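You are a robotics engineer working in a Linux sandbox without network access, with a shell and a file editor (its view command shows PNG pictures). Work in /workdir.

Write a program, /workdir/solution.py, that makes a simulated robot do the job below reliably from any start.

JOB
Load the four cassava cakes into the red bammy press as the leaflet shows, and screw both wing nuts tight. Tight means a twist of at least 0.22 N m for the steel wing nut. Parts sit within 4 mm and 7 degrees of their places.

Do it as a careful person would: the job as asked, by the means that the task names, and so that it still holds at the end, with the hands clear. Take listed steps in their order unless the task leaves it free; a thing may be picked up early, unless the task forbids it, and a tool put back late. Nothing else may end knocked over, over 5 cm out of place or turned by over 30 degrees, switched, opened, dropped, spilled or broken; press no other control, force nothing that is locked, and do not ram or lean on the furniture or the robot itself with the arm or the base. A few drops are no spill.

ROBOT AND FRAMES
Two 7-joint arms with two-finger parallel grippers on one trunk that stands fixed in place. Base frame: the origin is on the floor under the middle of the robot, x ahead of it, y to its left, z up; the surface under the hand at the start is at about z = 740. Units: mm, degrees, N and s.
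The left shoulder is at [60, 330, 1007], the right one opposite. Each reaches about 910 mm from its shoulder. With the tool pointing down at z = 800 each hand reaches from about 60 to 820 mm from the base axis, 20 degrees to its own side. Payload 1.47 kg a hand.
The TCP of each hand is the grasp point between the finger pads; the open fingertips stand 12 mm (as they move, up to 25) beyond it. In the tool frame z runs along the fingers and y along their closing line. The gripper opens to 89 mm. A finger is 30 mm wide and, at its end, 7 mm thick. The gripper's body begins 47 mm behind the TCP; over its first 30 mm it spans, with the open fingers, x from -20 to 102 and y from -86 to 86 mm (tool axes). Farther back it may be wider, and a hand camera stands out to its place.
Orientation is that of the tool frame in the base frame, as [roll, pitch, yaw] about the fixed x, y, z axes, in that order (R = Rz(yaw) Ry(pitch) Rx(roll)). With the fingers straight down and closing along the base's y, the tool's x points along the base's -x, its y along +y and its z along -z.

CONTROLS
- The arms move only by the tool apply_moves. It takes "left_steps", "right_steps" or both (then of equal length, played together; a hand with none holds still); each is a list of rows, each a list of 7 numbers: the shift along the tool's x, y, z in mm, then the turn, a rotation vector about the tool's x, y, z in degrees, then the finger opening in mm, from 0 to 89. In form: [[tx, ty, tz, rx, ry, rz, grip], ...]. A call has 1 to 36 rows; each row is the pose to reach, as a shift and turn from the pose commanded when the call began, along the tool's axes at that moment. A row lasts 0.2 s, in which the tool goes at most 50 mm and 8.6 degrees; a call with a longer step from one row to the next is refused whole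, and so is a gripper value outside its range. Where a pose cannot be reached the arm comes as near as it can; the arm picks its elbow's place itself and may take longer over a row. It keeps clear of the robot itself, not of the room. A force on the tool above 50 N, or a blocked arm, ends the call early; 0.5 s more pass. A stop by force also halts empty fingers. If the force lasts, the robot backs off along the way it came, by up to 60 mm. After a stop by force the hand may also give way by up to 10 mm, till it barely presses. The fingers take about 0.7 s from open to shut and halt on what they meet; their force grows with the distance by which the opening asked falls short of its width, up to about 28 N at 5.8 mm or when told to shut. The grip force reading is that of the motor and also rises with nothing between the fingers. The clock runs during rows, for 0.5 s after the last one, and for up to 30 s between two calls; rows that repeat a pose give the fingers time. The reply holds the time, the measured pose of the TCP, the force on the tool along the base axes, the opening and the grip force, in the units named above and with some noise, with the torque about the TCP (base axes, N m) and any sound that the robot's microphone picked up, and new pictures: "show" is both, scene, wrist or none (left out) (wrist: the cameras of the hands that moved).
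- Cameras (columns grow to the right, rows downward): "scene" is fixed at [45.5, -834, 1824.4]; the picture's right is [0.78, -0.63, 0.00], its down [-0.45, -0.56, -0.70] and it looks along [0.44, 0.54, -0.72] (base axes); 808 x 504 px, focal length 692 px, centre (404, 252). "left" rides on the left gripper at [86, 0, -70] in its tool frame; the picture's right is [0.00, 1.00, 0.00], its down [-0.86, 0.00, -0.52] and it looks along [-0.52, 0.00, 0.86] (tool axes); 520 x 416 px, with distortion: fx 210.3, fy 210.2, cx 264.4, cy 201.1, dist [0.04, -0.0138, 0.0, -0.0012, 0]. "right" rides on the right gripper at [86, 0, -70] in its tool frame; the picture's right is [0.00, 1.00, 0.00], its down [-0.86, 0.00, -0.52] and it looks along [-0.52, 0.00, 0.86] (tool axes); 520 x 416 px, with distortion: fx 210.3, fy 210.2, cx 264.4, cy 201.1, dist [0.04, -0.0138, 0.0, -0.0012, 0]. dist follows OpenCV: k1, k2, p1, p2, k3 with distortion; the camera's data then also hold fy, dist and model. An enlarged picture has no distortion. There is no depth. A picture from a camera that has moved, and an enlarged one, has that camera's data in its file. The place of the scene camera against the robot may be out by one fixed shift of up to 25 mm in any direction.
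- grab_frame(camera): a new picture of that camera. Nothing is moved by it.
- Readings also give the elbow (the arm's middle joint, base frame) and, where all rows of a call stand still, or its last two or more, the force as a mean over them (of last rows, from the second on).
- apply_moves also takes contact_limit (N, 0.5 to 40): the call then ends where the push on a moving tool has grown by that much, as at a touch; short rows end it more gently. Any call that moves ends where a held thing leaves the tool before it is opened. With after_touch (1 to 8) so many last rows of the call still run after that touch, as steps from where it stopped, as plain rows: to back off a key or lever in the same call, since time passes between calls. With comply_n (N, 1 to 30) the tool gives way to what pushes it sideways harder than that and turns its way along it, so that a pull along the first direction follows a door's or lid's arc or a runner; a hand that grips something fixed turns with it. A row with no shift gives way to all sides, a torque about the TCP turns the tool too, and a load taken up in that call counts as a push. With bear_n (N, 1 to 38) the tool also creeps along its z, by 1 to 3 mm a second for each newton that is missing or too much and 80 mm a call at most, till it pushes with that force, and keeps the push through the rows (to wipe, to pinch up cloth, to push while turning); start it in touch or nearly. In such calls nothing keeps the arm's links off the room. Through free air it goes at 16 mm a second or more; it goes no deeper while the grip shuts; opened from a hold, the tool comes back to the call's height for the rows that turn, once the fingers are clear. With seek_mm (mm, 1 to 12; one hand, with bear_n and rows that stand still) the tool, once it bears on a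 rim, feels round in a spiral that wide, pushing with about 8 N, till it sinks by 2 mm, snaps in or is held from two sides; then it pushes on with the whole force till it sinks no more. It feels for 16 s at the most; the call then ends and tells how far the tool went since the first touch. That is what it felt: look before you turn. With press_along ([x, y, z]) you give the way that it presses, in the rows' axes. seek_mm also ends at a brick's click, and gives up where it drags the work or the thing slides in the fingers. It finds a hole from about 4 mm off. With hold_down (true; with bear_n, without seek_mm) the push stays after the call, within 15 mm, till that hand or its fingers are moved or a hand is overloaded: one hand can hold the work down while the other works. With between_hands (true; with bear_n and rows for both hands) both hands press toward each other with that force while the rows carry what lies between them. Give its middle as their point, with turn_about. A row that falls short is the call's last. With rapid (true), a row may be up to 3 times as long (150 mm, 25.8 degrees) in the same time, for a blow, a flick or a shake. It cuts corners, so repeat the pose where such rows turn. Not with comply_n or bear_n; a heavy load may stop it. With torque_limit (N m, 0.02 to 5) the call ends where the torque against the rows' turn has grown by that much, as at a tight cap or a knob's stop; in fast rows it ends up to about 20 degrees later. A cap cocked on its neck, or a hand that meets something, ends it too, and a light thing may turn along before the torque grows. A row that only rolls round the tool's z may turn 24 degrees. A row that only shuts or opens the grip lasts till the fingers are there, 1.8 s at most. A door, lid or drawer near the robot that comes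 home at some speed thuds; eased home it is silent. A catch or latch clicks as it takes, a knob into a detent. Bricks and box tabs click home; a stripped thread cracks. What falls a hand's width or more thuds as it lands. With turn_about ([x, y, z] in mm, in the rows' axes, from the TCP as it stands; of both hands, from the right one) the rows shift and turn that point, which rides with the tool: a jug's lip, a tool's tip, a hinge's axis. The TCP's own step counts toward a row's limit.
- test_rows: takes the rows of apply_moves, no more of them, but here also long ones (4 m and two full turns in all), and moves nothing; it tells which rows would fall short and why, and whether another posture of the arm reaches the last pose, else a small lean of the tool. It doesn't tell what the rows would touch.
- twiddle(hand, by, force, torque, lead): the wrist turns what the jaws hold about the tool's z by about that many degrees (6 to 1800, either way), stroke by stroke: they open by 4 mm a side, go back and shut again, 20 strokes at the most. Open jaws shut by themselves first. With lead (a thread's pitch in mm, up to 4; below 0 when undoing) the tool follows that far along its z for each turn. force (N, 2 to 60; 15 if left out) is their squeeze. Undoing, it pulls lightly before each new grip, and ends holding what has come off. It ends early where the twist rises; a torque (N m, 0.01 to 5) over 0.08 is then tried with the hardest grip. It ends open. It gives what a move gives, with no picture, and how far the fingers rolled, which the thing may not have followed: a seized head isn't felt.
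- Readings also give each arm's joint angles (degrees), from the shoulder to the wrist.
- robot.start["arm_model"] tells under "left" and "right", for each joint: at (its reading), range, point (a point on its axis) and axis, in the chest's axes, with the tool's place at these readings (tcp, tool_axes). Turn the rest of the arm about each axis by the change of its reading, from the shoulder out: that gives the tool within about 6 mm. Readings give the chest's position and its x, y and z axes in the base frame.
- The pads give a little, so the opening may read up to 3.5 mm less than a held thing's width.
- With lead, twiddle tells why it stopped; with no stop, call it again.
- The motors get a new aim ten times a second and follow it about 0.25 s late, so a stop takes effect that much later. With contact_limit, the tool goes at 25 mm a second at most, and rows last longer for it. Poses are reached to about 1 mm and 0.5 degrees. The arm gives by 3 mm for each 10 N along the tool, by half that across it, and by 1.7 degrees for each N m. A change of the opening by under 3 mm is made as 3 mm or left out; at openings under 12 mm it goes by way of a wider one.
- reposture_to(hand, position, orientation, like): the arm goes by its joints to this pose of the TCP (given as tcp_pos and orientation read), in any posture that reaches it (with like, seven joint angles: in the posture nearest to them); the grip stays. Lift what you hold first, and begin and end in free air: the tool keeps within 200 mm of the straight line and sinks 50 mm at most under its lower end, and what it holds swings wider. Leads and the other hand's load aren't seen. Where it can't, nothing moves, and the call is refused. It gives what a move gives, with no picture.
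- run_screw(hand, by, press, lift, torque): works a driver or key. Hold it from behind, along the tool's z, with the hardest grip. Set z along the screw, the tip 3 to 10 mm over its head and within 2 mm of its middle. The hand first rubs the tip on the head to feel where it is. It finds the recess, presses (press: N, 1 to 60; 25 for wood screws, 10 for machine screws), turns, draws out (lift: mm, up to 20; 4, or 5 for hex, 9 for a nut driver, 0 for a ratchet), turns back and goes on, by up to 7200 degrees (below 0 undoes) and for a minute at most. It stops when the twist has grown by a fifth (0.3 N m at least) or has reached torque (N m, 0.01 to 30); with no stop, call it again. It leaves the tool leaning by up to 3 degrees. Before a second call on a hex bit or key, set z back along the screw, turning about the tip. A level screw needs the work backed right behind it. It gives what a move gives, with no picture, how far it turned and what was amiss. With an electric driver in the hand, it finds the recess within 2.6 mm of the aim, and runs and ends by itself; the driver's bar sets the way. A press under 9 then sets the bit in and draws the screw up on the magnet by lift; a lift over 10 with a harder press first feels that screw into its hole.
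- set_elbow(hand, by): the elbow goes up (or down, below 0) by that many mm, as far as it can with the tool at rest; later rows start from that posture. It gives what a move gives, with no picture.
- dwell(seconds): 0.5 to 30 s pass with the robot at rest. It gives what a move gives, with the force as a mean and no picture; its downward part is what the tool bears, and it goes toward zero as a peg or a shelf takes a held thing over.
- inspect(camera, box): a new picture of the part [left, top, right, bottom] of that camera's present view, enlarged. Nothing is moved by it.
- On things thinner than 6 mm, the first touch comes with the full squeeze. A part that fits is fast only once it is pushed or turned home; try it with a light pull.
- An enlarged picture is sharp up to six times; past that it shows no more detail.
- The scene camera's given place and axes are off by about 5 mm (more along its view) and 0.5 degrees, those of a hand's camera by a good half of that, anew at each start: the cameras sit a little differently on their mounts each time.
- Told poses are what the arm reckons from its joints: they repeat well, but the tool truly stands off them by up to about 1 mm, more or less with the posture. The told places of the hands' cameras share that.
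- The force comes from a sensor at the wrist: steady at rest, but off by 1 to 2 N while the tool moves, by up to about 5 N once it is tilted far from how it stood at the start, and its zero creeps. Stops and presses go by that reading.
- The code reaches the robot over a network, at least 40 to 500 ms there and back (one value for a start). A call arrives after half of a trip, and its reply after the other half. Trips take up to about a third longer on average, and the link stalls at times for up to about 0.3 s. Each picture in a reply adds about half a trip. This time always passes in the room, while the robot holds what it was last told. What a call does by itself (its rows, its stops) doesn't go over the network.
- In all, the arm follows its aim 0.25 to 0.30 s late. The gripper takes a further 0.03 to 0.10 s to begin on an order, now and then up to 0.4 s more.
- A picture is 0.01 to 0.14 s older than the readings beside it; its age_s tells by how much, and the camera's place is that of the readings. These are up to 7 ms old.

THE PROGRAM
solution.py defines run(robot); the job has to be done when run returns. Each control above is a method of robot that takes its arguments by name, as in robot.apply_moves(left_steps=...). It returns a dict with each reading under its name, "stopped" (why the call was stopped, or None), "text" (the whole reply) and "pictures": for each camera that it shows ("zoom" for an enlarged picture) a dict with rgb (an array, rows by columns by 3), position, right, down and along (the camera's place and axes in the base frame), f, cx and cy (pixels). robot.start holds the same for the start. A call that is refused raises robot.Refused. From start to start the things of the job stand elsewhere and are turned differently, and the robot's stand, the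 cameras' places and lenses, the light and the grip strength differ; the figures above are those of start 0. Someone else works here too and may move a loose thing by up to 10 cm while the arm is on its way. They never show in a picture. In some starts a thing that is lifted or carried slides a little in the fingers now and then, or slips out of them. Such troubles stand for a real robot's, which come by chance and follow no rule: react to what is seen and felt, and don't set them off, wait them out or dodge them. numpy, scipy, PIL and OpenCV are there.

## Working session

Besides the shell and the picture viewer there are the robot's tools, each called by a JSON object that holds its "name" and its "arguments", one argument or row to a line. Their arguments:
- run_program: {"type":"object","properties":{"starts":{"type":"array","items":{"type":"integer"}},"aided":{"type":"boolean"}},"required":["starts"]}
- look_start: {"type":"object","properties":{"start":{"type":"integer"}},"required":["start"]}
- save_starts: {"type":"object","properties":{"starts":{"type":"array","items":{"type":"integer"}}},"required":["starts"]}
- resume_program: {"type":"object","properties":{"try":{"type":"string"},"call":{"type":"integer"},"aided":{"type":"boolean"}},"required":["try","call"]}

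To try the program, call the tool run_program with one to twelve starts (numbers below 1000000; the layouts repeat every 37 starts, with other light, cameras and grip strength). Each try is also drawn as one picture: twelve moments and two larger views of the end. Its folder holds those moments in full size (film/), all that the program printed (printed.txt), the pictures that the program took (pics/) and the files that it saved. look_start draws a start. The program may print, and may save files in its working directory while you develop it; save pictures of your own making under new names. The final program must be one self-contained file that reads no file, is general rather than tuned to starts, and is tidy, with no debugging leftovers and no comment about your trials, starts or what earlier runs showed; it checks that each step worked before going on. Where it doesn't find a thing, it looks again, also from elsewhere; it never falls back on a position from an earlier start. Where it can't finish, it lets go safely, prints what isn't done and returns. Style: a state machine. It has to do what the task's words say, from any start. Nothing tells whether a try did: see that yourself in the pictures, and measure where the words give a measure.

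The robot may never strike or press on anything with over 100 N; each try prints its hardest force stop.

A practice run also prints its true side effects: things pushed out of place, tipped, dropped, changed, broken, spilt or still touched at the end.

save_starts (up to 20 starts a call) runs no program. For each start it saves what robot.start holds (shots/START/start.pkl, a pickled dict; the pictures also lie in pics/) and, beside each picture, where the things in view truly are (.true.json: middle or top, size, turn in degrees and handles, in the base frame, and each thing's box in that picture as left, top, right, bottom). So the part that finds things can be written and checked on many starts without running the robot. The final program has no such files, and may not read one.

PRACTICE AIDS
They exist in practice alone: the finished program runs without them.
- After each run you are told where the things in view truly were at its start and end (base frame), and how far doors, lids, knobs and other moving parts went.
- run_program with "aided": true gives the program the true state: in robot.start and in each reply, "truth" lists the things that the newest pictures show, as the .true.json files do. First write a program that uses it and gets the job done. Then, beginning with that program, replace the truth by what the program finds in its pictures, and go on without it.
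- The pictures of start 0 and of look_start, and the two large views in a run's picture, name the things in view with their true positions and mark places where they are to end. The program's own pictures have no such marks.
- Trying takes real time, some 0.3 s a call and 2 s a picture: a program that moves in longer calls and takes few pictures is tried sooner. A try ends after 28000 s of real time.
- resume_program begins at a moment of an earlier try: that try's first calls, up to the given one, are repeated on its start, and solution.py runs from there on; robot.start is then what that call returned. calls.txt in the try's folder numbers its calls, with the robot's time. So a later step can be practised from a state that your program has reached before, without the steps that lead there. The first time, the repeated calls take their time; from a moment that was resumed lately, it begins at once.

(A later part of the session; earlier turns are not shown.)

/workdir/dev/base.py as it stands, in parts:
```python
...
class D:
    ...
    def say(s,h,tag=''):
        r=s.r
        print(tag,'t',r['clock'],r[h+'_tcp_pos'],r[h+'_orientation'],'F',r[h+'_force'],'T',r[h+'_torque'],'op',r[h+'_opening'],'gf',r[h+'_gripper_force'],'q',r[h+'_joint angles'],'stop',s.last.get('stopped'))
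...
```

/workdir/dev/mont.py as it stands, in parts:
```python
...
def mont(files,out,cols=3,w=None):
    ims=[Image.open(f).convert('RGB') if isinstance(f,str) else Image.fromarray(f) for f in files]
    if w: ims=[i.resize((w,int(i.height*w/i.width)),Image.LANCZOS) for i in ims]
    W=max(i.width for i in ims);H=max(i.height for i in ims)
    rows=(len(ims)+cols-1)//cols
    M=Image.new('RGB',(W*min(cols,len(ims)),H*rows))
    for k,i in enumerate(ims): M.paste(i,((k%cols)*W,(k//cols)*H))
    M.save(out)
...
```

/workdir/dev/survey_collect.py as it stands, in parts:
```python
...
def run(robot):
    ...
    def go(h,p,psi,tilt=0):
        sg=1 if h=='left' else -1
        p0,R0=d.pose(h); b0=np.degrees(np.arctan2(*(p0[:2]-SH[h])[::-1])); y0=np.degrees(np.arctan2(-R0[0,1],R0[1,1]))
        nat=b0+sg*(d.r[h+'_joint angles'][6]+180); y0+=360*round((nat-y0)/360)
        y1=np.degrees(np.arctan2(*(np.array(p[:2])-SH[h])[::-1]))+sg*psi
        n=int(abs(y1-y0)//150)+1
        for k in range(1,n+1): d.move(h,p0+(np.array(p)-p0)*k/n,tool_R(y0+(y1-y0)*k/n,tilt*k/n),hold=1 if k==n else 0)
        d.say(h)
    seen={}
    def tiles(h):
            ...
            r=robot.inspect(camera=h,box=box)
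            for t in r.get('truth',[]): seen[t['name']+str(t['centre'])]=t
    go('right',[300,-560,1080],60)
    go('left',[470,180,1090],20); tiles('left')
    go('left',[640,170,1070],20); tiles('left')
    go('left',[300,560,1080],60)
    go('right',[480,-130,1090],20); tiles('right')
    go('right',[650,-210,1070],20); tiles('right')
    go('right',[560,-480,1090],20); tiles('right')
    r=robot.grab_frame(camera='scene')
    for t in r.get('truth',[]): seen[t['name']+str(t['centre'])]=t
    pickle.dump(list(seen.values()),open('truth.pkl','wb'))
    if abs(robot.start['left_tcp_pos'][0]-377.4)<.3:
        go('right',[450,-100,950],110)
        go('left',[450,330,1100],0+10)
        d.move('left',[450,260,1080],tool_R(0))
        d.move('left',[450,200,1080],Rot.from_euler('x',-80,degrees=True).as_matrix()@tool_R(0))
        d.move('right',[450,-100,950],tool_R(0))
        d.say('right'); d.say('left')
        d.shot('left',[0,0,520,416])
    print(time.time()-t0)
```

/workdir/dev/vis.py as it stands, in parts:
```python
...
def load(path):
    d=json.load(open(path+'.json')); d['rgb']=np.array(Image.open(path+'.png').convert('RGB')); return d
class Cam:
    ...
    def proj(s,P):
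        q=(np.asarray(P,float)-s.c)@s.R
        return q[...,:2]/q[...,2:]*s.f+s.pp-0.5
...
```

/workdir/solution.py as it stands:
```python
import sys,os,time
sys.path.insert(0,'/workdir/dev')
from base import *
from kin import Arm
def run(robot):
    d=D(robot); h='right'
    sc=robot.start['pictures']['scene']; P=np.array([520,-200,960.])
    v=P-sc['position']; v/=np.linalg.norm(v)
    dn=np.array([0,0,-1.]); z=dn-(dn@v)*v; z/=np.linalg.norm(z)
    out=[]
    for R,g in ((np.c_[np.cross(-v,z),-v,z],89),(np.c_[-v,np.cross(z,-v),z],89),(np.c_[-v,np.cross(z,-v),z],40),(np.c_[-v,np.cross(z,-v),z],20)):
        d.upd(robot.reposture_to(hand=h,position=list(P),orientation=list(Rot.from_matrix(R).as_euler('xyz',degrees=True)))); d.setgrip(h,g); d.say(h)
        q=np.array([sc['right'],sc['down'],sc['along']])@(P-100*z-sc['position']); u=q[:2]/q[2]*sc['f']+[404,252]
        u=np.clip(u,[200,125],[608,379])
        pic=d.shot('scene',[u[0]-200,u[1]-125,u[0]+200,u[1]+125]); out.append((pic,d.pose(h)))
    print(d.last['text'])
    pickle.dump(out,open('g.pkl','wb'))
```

View /workdir/view/a.png

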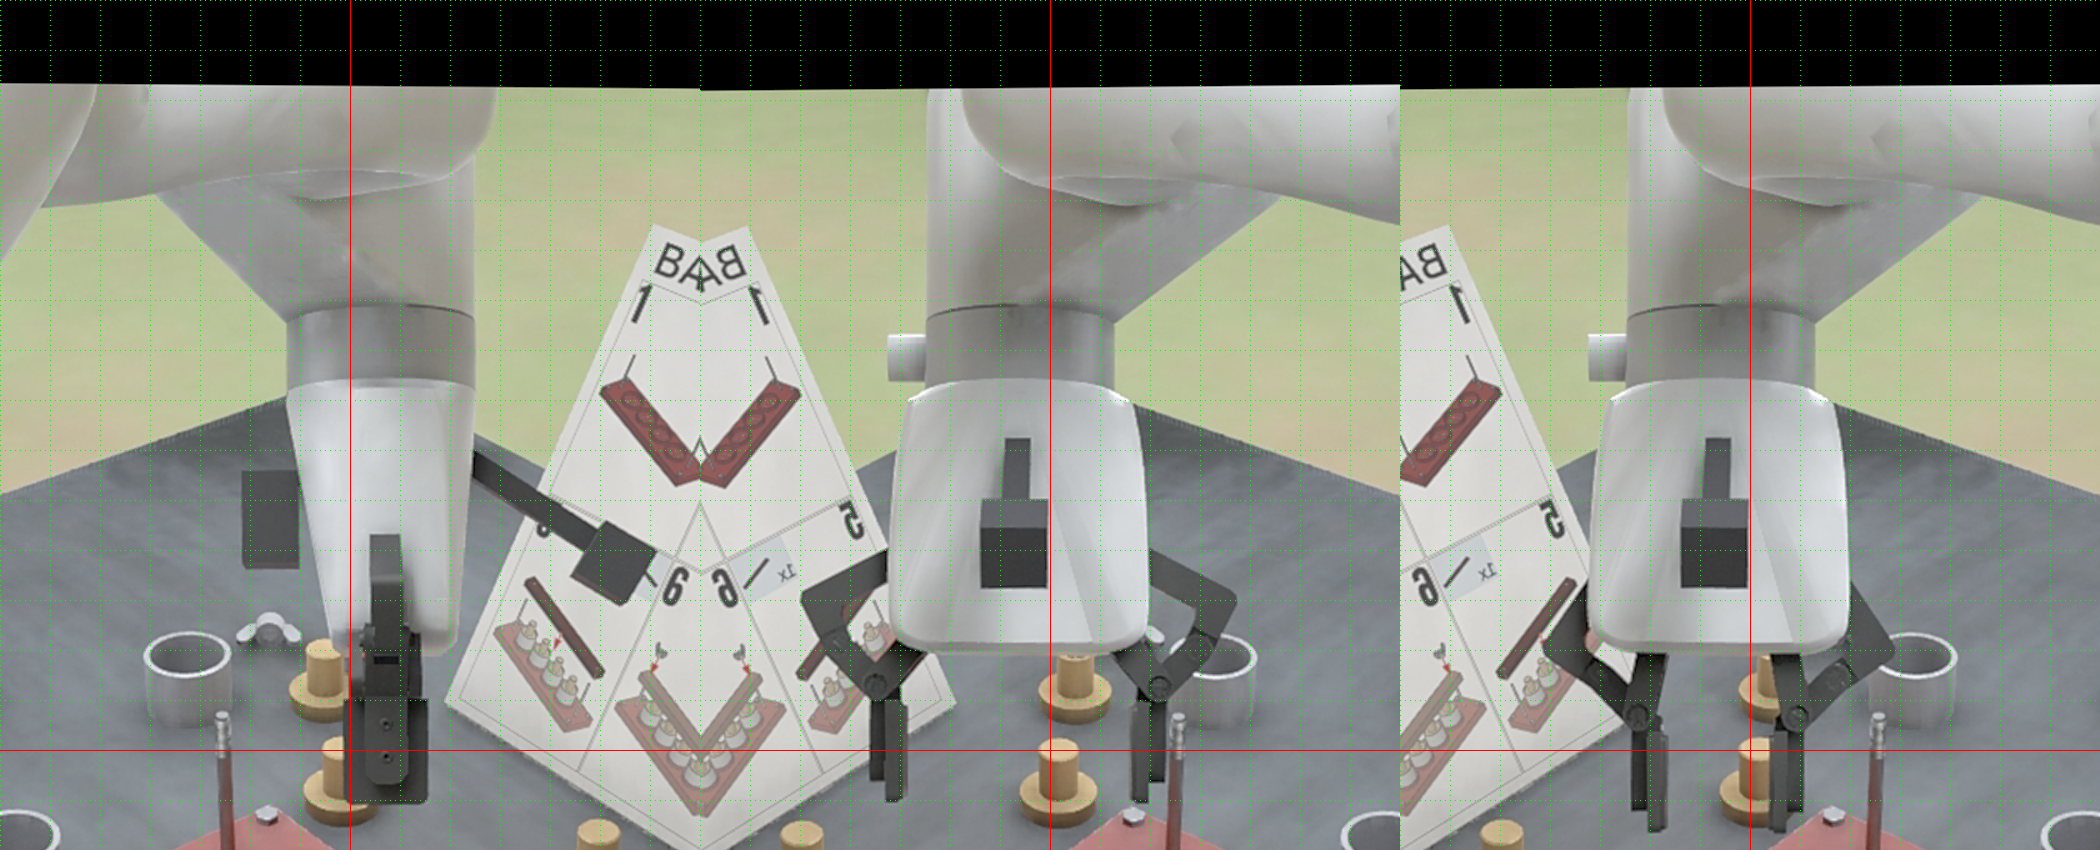

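```bash
cd /workdir
cp dev/survey_collect.py solution.py; python3 - <<'EOF'
s=open('solution.py').read()
s=s.replace("        d.say(h)\n","").replace("go('right',[560,-480,1090],20)","go('right',[540,-400,1090],12)")
s=s[:s.index("    if abs(robot.start")]
open('solution.py','w').write(s); open('dev/survey_collect.py','w').write(s)
EOF
```

```text
(no output)
```

{"name": "run_program", "arguments": {
  "starts": [2,6,8,12,13,14,15,16,17,47],
  "aided": true
}}

```text
start 2: the program ran to its end; ended at 18 s after 18 calls; force stops 0; side effects: none; picture: runs/010_start2/film.png
truly, at the start (base frame, mm): press ring middle [418.0, 190.0, 758.0], turned -44.0 degrees; cassava cake middle [559.0, -435.0, 755.0], turned -118.0 degrees; wooden plunger middle [686.0, 30.0, 760.0], turned -91.0 degrees; press ring middle [502.0, 79.0, 758.0], turned -72.0 degrees; cassava cake middle [522.0, -506.0, 755.0], turned -118.0 degrees; wooden plunger middle [744.0, 118.0, 760.0], turned -21.0 degrees; press ring middle [573.0, 273.0, 758.0], turned -170.0 degrees; cassava cake middle [630.0, -473.0, 755.0], turned -118.0 degrees; wooden plunger middle [740.0, -115.0, 760.0], turned -59.0 degrees; press ring middle [681.0, 169.0, 758.0], turned 145.0 degrees; cassava cake middle [593.0, -543.0, 755.0], turned -118.0 degrees; wooden plunger middle [709.0, -286.0, 760.0], turned -95.0 degrees; press bar middle [429.0, -227.0, 749.0], turned 86.0 degrees; steel wing nut middle [759.0, 192.0, 749.0], turned -41.0 degrees; steel wing nut middle [674.0, -346.0, 751.0], turned -72.0 degrees
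truly, at the end (base frame, mm): press ring middle [418.0, 190.0, 758.0], turned -44.0 degrees; cassava cake middle [559.0, -435.0, 755.0], turned -118.0 degrees; wooden plunger middle [686.0, 30.0, 760.0], turned -91.0 degrees; press ring middle [502.0, 79.0, 758.0], turned -72.0 degrees; cassava cake middle [522.0, -506.0, 755.0], turned -118.0 degrees; wooden plunger middle [744.0, 118.0, 760.0], turned -21.0 degrees; press ring middle [573.0, 273.0, 758.0], turned -170.0 degrees; cassava cake middle [630.0, -473.0, 755.0], turned -118.0 degrees; wooden plunger middle [740.0, -115.0, 760.0], turned -59.0 degrees; press ring middle [681.0, 169.0, 758.0], turned 145.0 degrees; cassava cake middle [593.0, -543.0, 755.0], turned -118.0 degrees; wooden plunger middle [709.0, -286.0, 760.0], turned -95.0 degrees; press bar middle [429.0, -227.0, 749.0], turned 86.0 degrees; steel wing nut middle [759.0, 192.0, 749.0], turned -41.0 degrees; steel wing nut middle [674.0, -346.0, 751.0], turned -72.0 degrees; blue enamel tray middle [576.0, -489.0, 746.0], turned -118.0 degrees

start 6: the program ran to its end; ended at 22 s after 18 calls; force stops 0; side effects: none; picture: runs/010_start6/film.png
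truly, at the start (base frame, mm): press ring middle [373.0, 29.0, 758.0], turned 83.0 degrees; cassava cake middle [620.0, -506.0, 755.0], turned -99.0 degrees; wooden plunger middle [821.0, 106.0, 760.0], turned 81.0 degrees; press ring middle [608.0, 23.0, 758.0], turned -157.0 degrees; cassava cake middle [607.0, -585.0, 755.0], turned -99.0 degrees; wooden plunger middle [664.0, -310.0, 760.0], turned -77.0 degrees; press ring middle [594.0, 246.0, 758.0], turned -137.0 degrees; cassava cake middle [699.0, -519.0, 755.0], turned -99.0 degrees; wooden plunger middle [714.0, -135.0, 760.0], turned -65.0 degrees; press ring middle [685.0, 68.0, 758.0], turned 16.0 degrees; cassava cake middle [686.0, -598.0, 755.0], turned -99.0 degrees; wooden plunger middle [677.0, -55.0, 760.0], turned -94.0 degrees; press bar middle [467.0, -306.0, 749.0], turned 111.0 degrees; steel wing nut middle [486.0, -147.0, 749.0], turned -169.0 degrees; steel wing nut middle [717.0, -405.0, 751.0], turned -93.0 degrees
truly, at the end (base frame, mm): press ring middle [373.0, 29.0, 758.0], turned 83.0 degrees; cassava cake middle [620.0, -506.0, 755.0], turned -99.0 degrees; wooden plunger middle [821.0, 106.0, 760.0], turned 81.0 degrees; press ring middle [608.0, 23.0, 758.0], turned -157.0 degrees; cassava cake middle [607.0, -585.0, 755.0], turned -99.0 degrees; wooden plunger middle [664.0, -310.0, 760.0], turned -77.0 degrees; press ring middle [594.0, 246.0, 758.0], turned -137.0 degrees; cassava cake middle [699.0, -519.0, 755.0], turned -99.0 degrees; wooden plunger middle [714.0, -135.0, 760.0], turned -65.0 degrees; press ring middle [685.0, 68.0, 758.0], turned 16.0 degrees; cassava cake middle [686.0, -598.0, 755.0], turned -99.0 degrees; wooden plunger middle [677.0, -55.0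, 760.0], turned -94.0 degrees; press bar middle [467.0, -306.0, 749.0], turned 111.0 degrees; steel wing nut middle [486.0, -147.0, 749.0], turned -169.0 degrees; steel wing nut middle [717.0, -405.0, 751.0], turned -93.0 degrees; blue enamel tray middle [653.0, -552.0, 746.0], turned -99.0 degrees

start 8: the program ran to its end; ended at 19 s after 18 calls; force stops 0; side effects: none; picture: runs/010_start8/film.png
truly, at the start (base frame, mm): press ring middle [582.0, -53.0, 758.0], turned 59.0 degrees; cassava cake middle [649.0, -390.0, 755.0], turned -104.0 degrees; wooden plunger middle [813.0, 178.0, 760.0], turned -4.0 degrees; press ring middle [562.0, 116.0, 758.0], turned -162.0 degrees; cassava cake middle [629.0, -468.0, 755.0], turned -104.0 degrees; wooden plunger middle [800.0, -70.0, 760.0], turned -86.0 degrees; press ring middle [582.0, 266.0, 758.0], turned -15.0 degrees; cassava cake middle [726.0, -410.0, 755.0], turned -104.0 degrees; wooden plunger middle [464.0, -270.0, 760.0], turned -17.0 degrees; press ring middle [676.0, 127.0, 758.0], turned -124.0 degrees; cassava cake middle [707.0, -487.0, 755.0], turned -104.0 degrees; wooden plunger middle [734.0, -255.0, 760.0], turned -78.0 degrees; press bar middle [486.0, -99.0, 749.0], turned -53.0 degrees; steel wing nut middle [778.0, 58.0, 749.0], turned -128.0 degrees; steel wing nut middle [786.0, -329.0, 751.0], turned -89.0 degrees
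truly, at the end (base frame, mm): press ring middle [582.0, -53.0, 758.0], turned 59.0 degrees; cassava cake middle [649.0, -390.0, 755.0], turned -104.0 degrees; wooden plunger middle [813.0, 178.0, 760.0], turned -4.0 degrees; press ring middle [562.0, 116.0, 758.0], turned -162.0 degrees; cassava cake middle [629.0, -468.0, 755.0], turned -104.0 degrees; wooden plunger middle [800.0, -70.0, 760.0], turned -86.0 degrees; press ring middle [582.0, 266.0, 758.0], turned -15.0 degrees; cassava cake middle [726.0, -410.0, 755.0], turned -104.0 degrees; wooden plunger middle [464.0, -270.0, 760.0], turned -17.0 degrees; press ring middle [676.0, 127.0, 758.0], turned -124.0 degrees; cassava cake middle [707.0, -487.0, 755.0], turned -104.0 degrees; wooden plunger middle [734.0, -255.0, 760.0], turned -78.0 degrees; press bar middle [486.0, -99.0, 749.0], turned -53.0 degrees; steel wing nut middle [778.0, 58.0, 749.0], turned -128.0 degrees; steel wing nut middle [786.0, -329.0, 751.0], turned -89.0 degrees; blue enamel tray middle [678.0, -439.0, 746.0], turned -104.0 degrees

start 12: the program ran to its end; ended at 23 s after 18 calls; force stops 0; side effects: none; picture: runs/010_start12/film.png
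truly, at the start (base frame, mm): press ring middle [463.0, 174.0, 758.0], turned 41.0 degrees; cassava cake middle [529.0, -509.0, 755.0], turned -109.0 degrees; wooden plunger middle [664.0, -49.0, 760.0], turned -81.0 degrees; press ring middle [441.0, 62.0, 758.0], turned -56.0 degrees; cassava cake middle [504.0, -585.0, 755.0], turned -109.0 degrees; wooden plunger middle [675.0, -151.0, 760.0], turned -62.0 degrees; press ring middle [666.0, 145.0, 758.0], turned -111.0 degrees; cassava cake middle [605.0, -534.0, 755.0], turned -109.0 degrees; wooden plunger middle [721.0, -240.0, 760.0], turned -70.0 degrees; press ring middle [626.0, 40.0, 758.0], turned -43.0 degrees; cassava cake middle [579.0, -610.0, 755.0], turned -109.0 degrees; wooden plunger middle [669.0, -313.0, 760.0], turned -78.0 degrees; press bar middle [465.0, -233.0, 749.0], turned -100.0 degrees; steel wing nut middle [717.0, -4.0, 749.0], turned 65.0 degrees; steel wing nut middle [718.0, -396.0, 751.0], turned -82.0 degrees
truly, at the end (base frame, mm): press ring middle [463.0, 174.0, 758.0], turned 41.0 degrees; cassava cake middle [529.0, -509.0, 755.0], turned -109.0 degrees; wooden plunger middle [664.0, -49.0, 760.0], turned -81.0 degrees; press ring middle [441.0, 62.0, 758.0], turned -56.0 degrees; cassava cake middle [504.0, -585.0, 755.0], turned -109.0 degrees; wooden plunger middle [675.0, -151.0, 760.0], turned -62.0 degrees; press ring middle [666.0, 145.0, 758.0], turned -111.0 degrees; cassava cake middle [605.0, -534.0, 755.0], turned -109.0 degrees; wooden plunger middle [721.0, -240.0, 760.0], turned -70.0 degrees; press ring middle [626.0, 40.0, 758.0], turned -43.0 degrees; cassava cake middle [579.0, -610.0, 755.0], turned -109.0 degrees; wooden plunger middle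 [669.0, -313.0, 760.0], turned -78.0 degrees; press bar middle [465.0, -233.0, 749.0], turned -100.0 degrees; steel wing nut middle [717.0, -4.0, 749.0], turned 65.0 degrees; steel wing nut middle [718.0, -396.0, 751.0], turned -82.0 degrees; blue enamel tray middle [554.0, -559.0, 746.0], turned -109.0 degrees

start 13: the program ran to its end; ended at 24 s after 18 calls; force stops 0; side effects: none; picture: runs/010_start13/film.png
truly, at the start (base frame, mm): press ring middle [553.0, 128.0, 758.0], turned 90.0 degrees; cassava cake middle [695.0, -472.0, 755.0], turned -73.0 degrees; wooden plunger middle [764.0, 28.0, 760.0], turned 131.0 degrees; press ring middle [707.0, 274.0, 758.0], turned 65.0 degrees; cassava cake middle [718.0, -549.0, 755.0], turned -73.0 degrees; wooden plunger middle [748.0, 179.0, 760.0], turned 32.0 degrees; press ring middle [611.0, 208.0, 758.0], turned 18.0 degrees; cassava cake middle [771.0, -449.0, 755.0], turned -73.0 degrees; wooden plunger middle [781.0, -100.0, 760.0], turned -74.0 degrees; press ring middle [677.0, 69.0, 758.0], turned 77.0 degrees; cassava cake middle [795.0, -525.0, 755.0], turned -73.0 degrees; wooden plunger middle [743.0, -236.0, 760.0], turned -112.0 degrees; press bar middle [532.0, -153.0, 749.0], turned -89.0 degrees; steel wing nut middle [854.0, 146.0, 749.0], turned 38.0 degrees; steel wing nut middle [779.0, -326.0, 751.0], turned -90.0 degrees
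truly, at the end (base frame, mm): press ring middle [553.0, 128.0, 758.0], turned 90.0 degrees; cassava cake middle [695.0, -472.0, 755.0], turned -73.0 degrees; wooden plunger middle [764.0, 28.0, 760.0], turned 131.0 degrees; press ring middle [707.0, 274.0, 758.0], turned 65.0 degrees; cassava cake middle [718.0, -549.0, 755.0], turned -73.0 degrees; wooden plunger middle [748.0, 179.0, 760.0], turned 32.0 degrees; press ring middle [611.0, 208.0, 758.0], turned 18.0 degrees; cassava cake middle [771.0, -449.0, 755.0], turned -73.0 degrees; wooden plunger middle [781.0, -100.0, 760.0], turned -74.0 degrees; press ring middle [677.0, 69.0, 758.0], turned 77.0 degrees; cassava cake middle [795.0, -525.0, 755.0], turned -73.0 degrees; wooden plunger middle [743.0, -236.0, 760.0], turned -112.0 degrees; press bar middle [532.0, -153.0, 749.0], turned -89.0 degrees; steel wing nut middle [854.0, 146.0, 749.0], turned 38.0 degrees; steel wing nut middle [779.0, -326.0, 751.0], turned -90.0 degrees; blue enamel tray middle [745.0, -499.0, 746.0], turned -73.0 degrees

start 14: the program ran to its end; ended at 27 s after 18 calls; force stops 0; side effects: none; picture: runs/010_start14/film.png
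truly, at the start (base frame, mm): press ring middle [713.0, 216.0, 758.0], turned -165.0 degrees; cassava cake middle [570.0, -549.0, 755.0], turned -73.0 degrees; wooden plunger middle [536.0, 49.0, 760.0], turned 29.0 degrees; press ring middle [402.0, 27.0, 758.0], turned 123.0 degrees; cassava cake middle [593.0, -625.0, 755.0], turned -73.0 degrees; wooden plunger middle [667.0, -91.0, 760.0], turned -104.0 degrees; press ring middle [554.0, 149.0, 758.0], turned -126.0 degrees; cassava cake middle [647.0, -526.0, 755.0], turned -73.0 degrees; wooden plunger middle [700.0, -243.0, 760.0], turned -60.0 degrees; press ring middle [702.0, 23.0, 758.0], turned -84.0 degrees; cassava cake middle [670.0, -602.0, 755.0], turned -73.0 degrees; wooden plunger middle [676.0, -334.0, 760.0], turned -121.0 degrees; press bar middle [439.0, -228.0, 749.0], turned 65.0 degrees; steel wing nut middle [768.0, 100.0, 749.0], turned 128.0 degrees; steel wing nut middle [495.0, -471.0, 749.0], turned -128.0 degrees
truly, at the end (base frame, mm): press ring middle [713.0, 216.0, 758.0], turned -165.0 degrees; cassava cake middle [570.0, -549.0, 755.0], turned -73.0 degrees; wooden plunger middle [536.0, 49.0, 760.0], turned 29.0 degrees; press ring middle [402.0, 27.0, 758.0], turned 123.0 degrees; cassava cake middle [593.0, -625.0, 755.0], turned -73.0 degrees; wooden plunger middle [667.0, -91.0, 760.0], turned -104.0 degrees; press ring middle [554.0, 149.0, 758.0], turned -126.0 degrees; cassava cake middle [647.0, -526.0, 755.0], turned -73.0 degrees; wooden plunger middle [700.0, -243.0, 760.0], turned -60.0 degrees; press ring middle [702.0, 23.0, 758.0], turned -84.0 degrees; cassava cake middle [670.0, -602.0, 755.0], turned -73.0 degrees; wooden plunger middle [676.0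, -334.0, 760.0], turned -121.0 degrees; press bar middle [439.0, -228.0, 749.0], turned 65.0 degrees; steel wing nut middle [768.0, 100.0, 749.0], turned 128.0 degrees; steel wing nut middle [495.0, -471.0, 749.0], turned -128.0 degrees; blue enamel tray middle [620.0, -575.0, 746.0], turned -73.0 degrees

start 15: the program ran to its end; ended at 19 s after 18 calls; force stops 0; side effects: none; picture: runs/010_start15/film.png
truly, at the start (base frame, mm): press ring middle [528.0, 76.0, 758.0], turned 132.0 degrees; cassava cake middle [599.0, -589.0, 755.0], turned -115.0 degrees; wooden plunger middle [530.0, -78.0, 760.0], turned 97.0 degrees; press ring middle [603.0, 32.0, 758.0], turned -97.0 degrees; cassava cake middle [564.0, -661.0, 755.0], turned -115.0 degrees; wooden plunger middle [702.0, 74.0, 760.0], turned 50.0 degrees; press ring middle [792.0, 121.0, 758.0], turned -175.0 degrees; cassava cake middle [671.0, -623.0, 755.0], turned -115.0 degrees; wooden plunger middle [724.0, -343.0, 760.0], turned -87.0 degrees; press ring middle [691.0, -87.0, 758.0], turned -115.0 degrees; cassava cake middle [637.0, -695.0, 755.0], turned -115.0 degrees; wooden plunger middle [663.0, -390.0, 760.0], turned -117.0 degrees; press bar middle [447.0, -274.0, 749.0], turned -96.0 degrees; steel wing nut middle [659.0, -163.0, 749.0], turned 64.0 degrees; steel wing nut middle [683.0, -467.0, 751.0], turned -77.0 degrees
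truly, at the end (base frame, mm): press ring middle [528.0, 76.0, 758.0], turned 132.0 degrees; cassava cake middle [599.0, -589.0, 755.0], turned -115.0 degrees; wooden plunger middle [530.0, -78.0, 760.0], turned 97.0 degrees; press ring middle [603.0, 32.0, 758.0], turned -97.0 degrees; cassava cake middle [564.0, -661.0, 755.0], turned -115.0 degrees; wooden plunger middle [702.0, 74.0, 760.0], turned 50.0 degrees; press ring middle [792.0, 121.0, 758.0], turned -175.0 degrees; cassava cake middle [671.0, -623.0, 755.0], turned -115.0 degrees; wooden plunger middle [724.0, -343.0, 760.0], turned -87.0 degrees; press ring middle [691.0, -87.0, 758.0], turned -115.0 degrees; cassava cake middle [637.0, -695.0, 755.0], turned -115.0 degrees; wooden plunger middle [663.0, -390.0, 760.0], turned -117.0 degrees; press bar middle [447.0, -274.0, 749.0], turned -96.0 degrees; steel wing nut middle [659.0, -163.0, 749.0], turned 64.0 degrees; steel wing nut middle [683.0, -467.0, 751.0], turned -77.0 degrees; blue enamel tray middle [618.0, -642.0, 746.0], turned -115.0 degrees

start 16: the program ran to its end; ended at 22 s after 18 calls; force stops 0; side effects: none; picture: runs/010_start16/film.png
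truly, at the start (base frame, mm): press ring middle [616.0, 221.0, 758.0], turned -129.0 degrees; cassava cake middle [539.0, -430.0, 755.0], turned -90.0 degrees; wooden plunger middle [716.0, 129.0, 760.0], turned -85.0 degrees; press ring middle [627.0, 102.0, 758.0], turned -137.0 degrees; cassava cake middle [539.0, -510.0, 755.0], turned -90.0 degrees; wooden plunger middle [758.0, -49.0, 760.0], turned -114.0 degrees; press ring middle [722.0, 269.0, 758.0], turned 44.0 degrees; cassava cake middle [619.0, -430.0, 755.0], turned -90.0 degrees; wooden plunger middle [741.0, -177.0, 760.0], turned -52.0 degrees; press ring middle [545.0, 167.0, 758.0], turned 44.0 degrees; cassava cake middle [619.0, -510.0, 755.0], turned -90.0 degrees; wooden plunger middle [778.0, -266.0, 760.0], turned -104.0 degrees; press bar middle [451.0, -42.0, 749.0], turned -101.0 degrees; steel wing nut middle [776.0, 64.0, 751.0], turned -115.0 degrees; steel wing nut middle [778.0, -409.0, 749.0], turned -83.0 degrees
truly, at the end (base frame, mm): press ring middle [616.0, 221.0, 758.0], turned -129.0 degrees; cassava cake middle [539.0, -430.0, 755.0], turned -90.0 degrees; wooden plunger middle [716.0, 129.0, 760.0], turned -85.0 degrees; press ring middle [627.0, 102.0, 758.0], turned -137.0 degrees; cassava cake middle [539.0, -510.0, 755.0], turned -90.0 degrees; wooden plunger middle [758.0, -49.0, 760.0], turned -114.0 degrees; press ring middle [722.0, 269.0, 758.0], turned 44.0 degrees; cassava cake middle [619.0, -430.0, 755.0], turned -90.0 degrees; wooden plunger middle [741.0, -177.0, 760.0], turned -52.0 degrees; press ring middle [545.0, 167.0, 758.0], turned 44.0 degrees; cassava cake middle [619.0, -510.0, 755.0], turned -90.0 degrees; wooden plunger middle [778.0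, -266.0, 760.0], turned -104.0 degrees; press bar middle [451.0, -42.0, 749.0], turned -101.0 degrees; steel wing nut middle [776.0, 64.0, 751.0], turned -115.0 degrees; steel wing nut middle [778.0, -409.0, 749.0], turned -83.0 degrees; blue enamel tray middle [579.0, -470.0, 746.0], turned -90.0 degrees

start 17: the program ran to its end; ended at 21 s after 18 calls; force stops 0; side effects: none; picture: runs/010_start17/film.png
truly, at the start (base frame, mm): press ring middle [710.0, 321.0, 758.0], turned 110.0 degrees; cassava cake middle [504.0, -376.0, 755.0], turned -124.0 degrees; wooden plunger middle [569.0, 94.0, 760.0], turned -120.0 degrees; press ring middle [655.0, 186.0, 758.0], turned -64.0 degrees; cassava cake middle [459.0, -442.0, 755.0], turned -124.0 degrees; wooden plunger middle [645.0, 68.0, 760.0], turned 145.0 degrees; press ring middle [748.0, 245.0, 758.0], turned 138.0 degrees; cassava cake middle [570.0, -420.0, 755.0], turned -124.0 degrees; wooden plunger middle [664.0, -202.0, 760.0], turned -102.0 degrees; press ring middle [452.0, 48.0, 758.0], turned 125.0 degrees; cassava cake middle [525.0, -487.0, 755.0], turned -124.0 degrees; wooden plunger middle [702.0, -261.0, 760.0], turned -91.0 degrees; press bar middle [412.0, -185.0, 749.0], turned -116.0 degrees; steel wing nut middle [507.0, 264.0, 749.0], turned -31.0 degrees; steel wing nut middle [685.0, -329.0, 749.0], turned 128.0 degrees
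truly, at the end (base frame, mm): press ring middle [710.0, 321.0, 758.0], turned 110.0 degrees; cassava cake middle [504.0, -376.0, 755.0], turned -124.0 degrees; wooden plunger middle [569.0, 94.0, 760.0], turned -120.0 degrees; press ring middle [655.0, 186.0, 758.0], turned -64.0 degrees; cassava cake middle [459.0, -442.0, 755.0], turned -124.0 degrees; wooden plunger middle [645.0, 68.0, 760.0], turned 145.0 degrees; press ring middle [748.0, 245.0, 758.0], turned 138.0 degrees; cassava cake middle [570.0, -420.0, 755.0], turned -124.0 degrees; wooden plunger middle [664.0, -202.0, 760.0], turned -102.0 degrees; press ring middle [452.0, 48.0, 758.0], turned 125.0 degrees; cassava cake middle [525.0, -487.0, 755.0], turned -124.0 degrees; wooden plunger middle [702.0, -261.0, 760.0], turned -91.0 degrees; press bar middle [412.0, -185.0, 749.0], turned -116.0 degrees; steel wing nut middle [507.0, 264.0, 749.0], turned -31.0 degrees; steel wing nut middle [685.0, -329.0, 749.0], turned 128.0 degrees; blue enamel tray middle [514.0, -431.0, 746.0], turned -124.0 degrees

start 47: the program ran to its end; ended at 29 s after 19 calls; force stops 0; side effects: none; picture: runs/010_start47/film.png
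truly, at the start (base frame, mm): press ring middle [574.0, -19.0, 758.0], turned 105.0 degrees; cassava cake middle [551.0, -499.0, 755.0], turned -90.0 degrees; wooden plunger middle [735.0, -90.0, 760.0], turned -85.0 degrees; press ring middle [540.0, 117.0, 758.0], turned 165.0 degrees; cassava cake middle [551.0, -579.0, 755.0], turned -90.0 degrees; wooden plunger middle [781.0, -161.0, 760.0], turned -115.0 degrees; press ring middle [749.0, 190.0, 758.0], turned -51.0 degrees; cassava cake middle [631.0, -500.0, 755.0], turned -90.0 degrees; wooden plunger middle [754.0, -237.0, 760.0], turned -81.0 degrees; press ring middle [791.0, 18.0, 758.0], turned -78.0 degrees; cassava cake middle [631.0, -580.0, 755.0], turned -90.0 degrees; wooden plunger middle [769.0, -324.0, 760.0], turned -90.0 degrees; press bar middle [484.0, -138.0, 749.0], turned -57.0 degrees; steel wing nut middle [628.0, 148.0, 749.0], turned 72.0 degrees; steel wing nut middle [778.0, -399.0, 751.0], turned -123.0 degrees; blue enamel tray middle [591.0, -540.0, 746.0], turned -90.0 degrees
truly, at the end (base frame, mm): press ring middle [574.0, -19.0, 758.0], turned 105.0 degrees; cassava cake middle [551.0, -499.0, 755.0], turned -90.0 degrees; wooden plunger middle [735.0, -90.0, 760.0], turned -85.0 degrees; press ring middle [540.0, 117.0, 758.0], turned 165.0 degrees; cassava cake middle [551.0, -579.0, 755.0], turned -90.0 degrees; wooden plunger middle [781.0, -161.0, 760.0], turned -115.0 degrees; press ring middle [749.0, 190.0, 758.0], turned -51.0 degrees; cassava cake middle [631.0, -500.0, 755.0], turned -90.0 degrees; wooden plunger middle [754.0, -237.0, 760.0], turned -81.0 degrees; press ring middle [791.0, 18.0, 758.0], turned -78.0 degrees; cassava cake middle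 [631.0, -580.0, 755.0], turned -90.0 degrees; wooden plunger middle [769.0, -324.0, 760.0], turned -90.0 degrees; press bar middle [484.0, -138.0, 749.0], turned -57.0 degrees; steel wing nut middle [628.0, 148.0, 749.0], turned 72.0 degrees; steel wing nut middle [778.0, -399.0, 751.0], turned -123.0 degrees; blue enamel tray middle [591.0, -540.0, 746.0], turned -90.0 degrees
```

```bash
cd /workdir
cat > tmp_a.py <<'EOF'
import sys,pickle,glob; sys.path.insert(0,'dev')
from vis import *; from mont import mont
ims=[]
for run in sorted(glob.glob('runs/008_start*')+glob.glob('runs/010_start*')):
    cams=[Cam(load(f[:-4])) for f in sorted(glob.glob(run+'/pics/*zoom.png'))[:10]]
    X,Y=np.meshgrid(np.arange(1000,240,-2.),np.arange(500,-840,-2.),indexing='ij'); P=np.stack([X,Y,np.full_like(X,745)],-1)
    best=np.full(X.shape,-1.); M=np.zeros(X.shape+(3,),np.uint8)
    for c in cams:
        uv=c.proj(P).astype(np.float32); ok=(uv[...,0]>0)&(uv[...,0]<519)&(uv[...,1]>0)&(uv[...,1]<415)
        v=P-c.c; w=np.where(ok,-v[...,2]/np.linalg.norm(v,axis=-1),-2); im=cv2.remap(c.rgb,uv[...,0],uv[...,1],cv2.INTER_LINEAR)
        M[w>best]=im[w>best]; best=np.maximum(best,w)
    ims.append(M)
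    print(run,[(t['centre'],t['size'],t['yaw']) for t in pickle.load(open(run+'/truth.pkl','rb')) if t['name'] not in ('press ring','cassava cake','wooden plunger','press bar','steel wing nut','blue enamel tray')])
mont(ims,'view/a.png',3)
EOF
python3 tmp_a.py
```

```text
runs/008_start0 [([892.0, -71.0, 873.0], [420.0, 193.0, 265.0], -90.0)]
runs/008_start3 [([892.0, -71.0, 873.0], [420.0, 193.0, 265.0], -90.0)]
runs/010_start12 [([892.0, -212.0, 873.0], [420.0, 193.0, 265.0], -90.0)]
runs/010_start13 [([961.0, -139.0, 873.0], [420.0, 193.0, 265.0], -90.0)]
runs/010_start14 [([892.0, -212.0, 873.0], [420.0, 193.0, 265.0], -90.0)]
runs/010_start15 [([892.0, -283.0, 873.0], [420.0, 193.0, 265.0], -90.0)]
runs/010_start16 [([962.0, -141.0, 873.0], [420.0, 193.0, 265.0], -90.0)]
runs/010_start17 [([892.0, -141.0, 873.0], [420.0, 193.0, 265.0], -90.0)]
runs/010_start2 [([892.0, -141.0, 873.0], [420.0, 193.0, 265.0], -90.0)]
runs/010_start47 [([962.0, -212.0, 873.0], [420.0, 193.0, 265.0], -90.0)]
runs/010_start6 [([892.0, -212.0, 873.0], [420.0, 193.0, 265.0], -90.0)]
runs/010_start8 [([962.0, -141.0, 873.0], [420.0, 193.0, 265.0], -90.0)]
```

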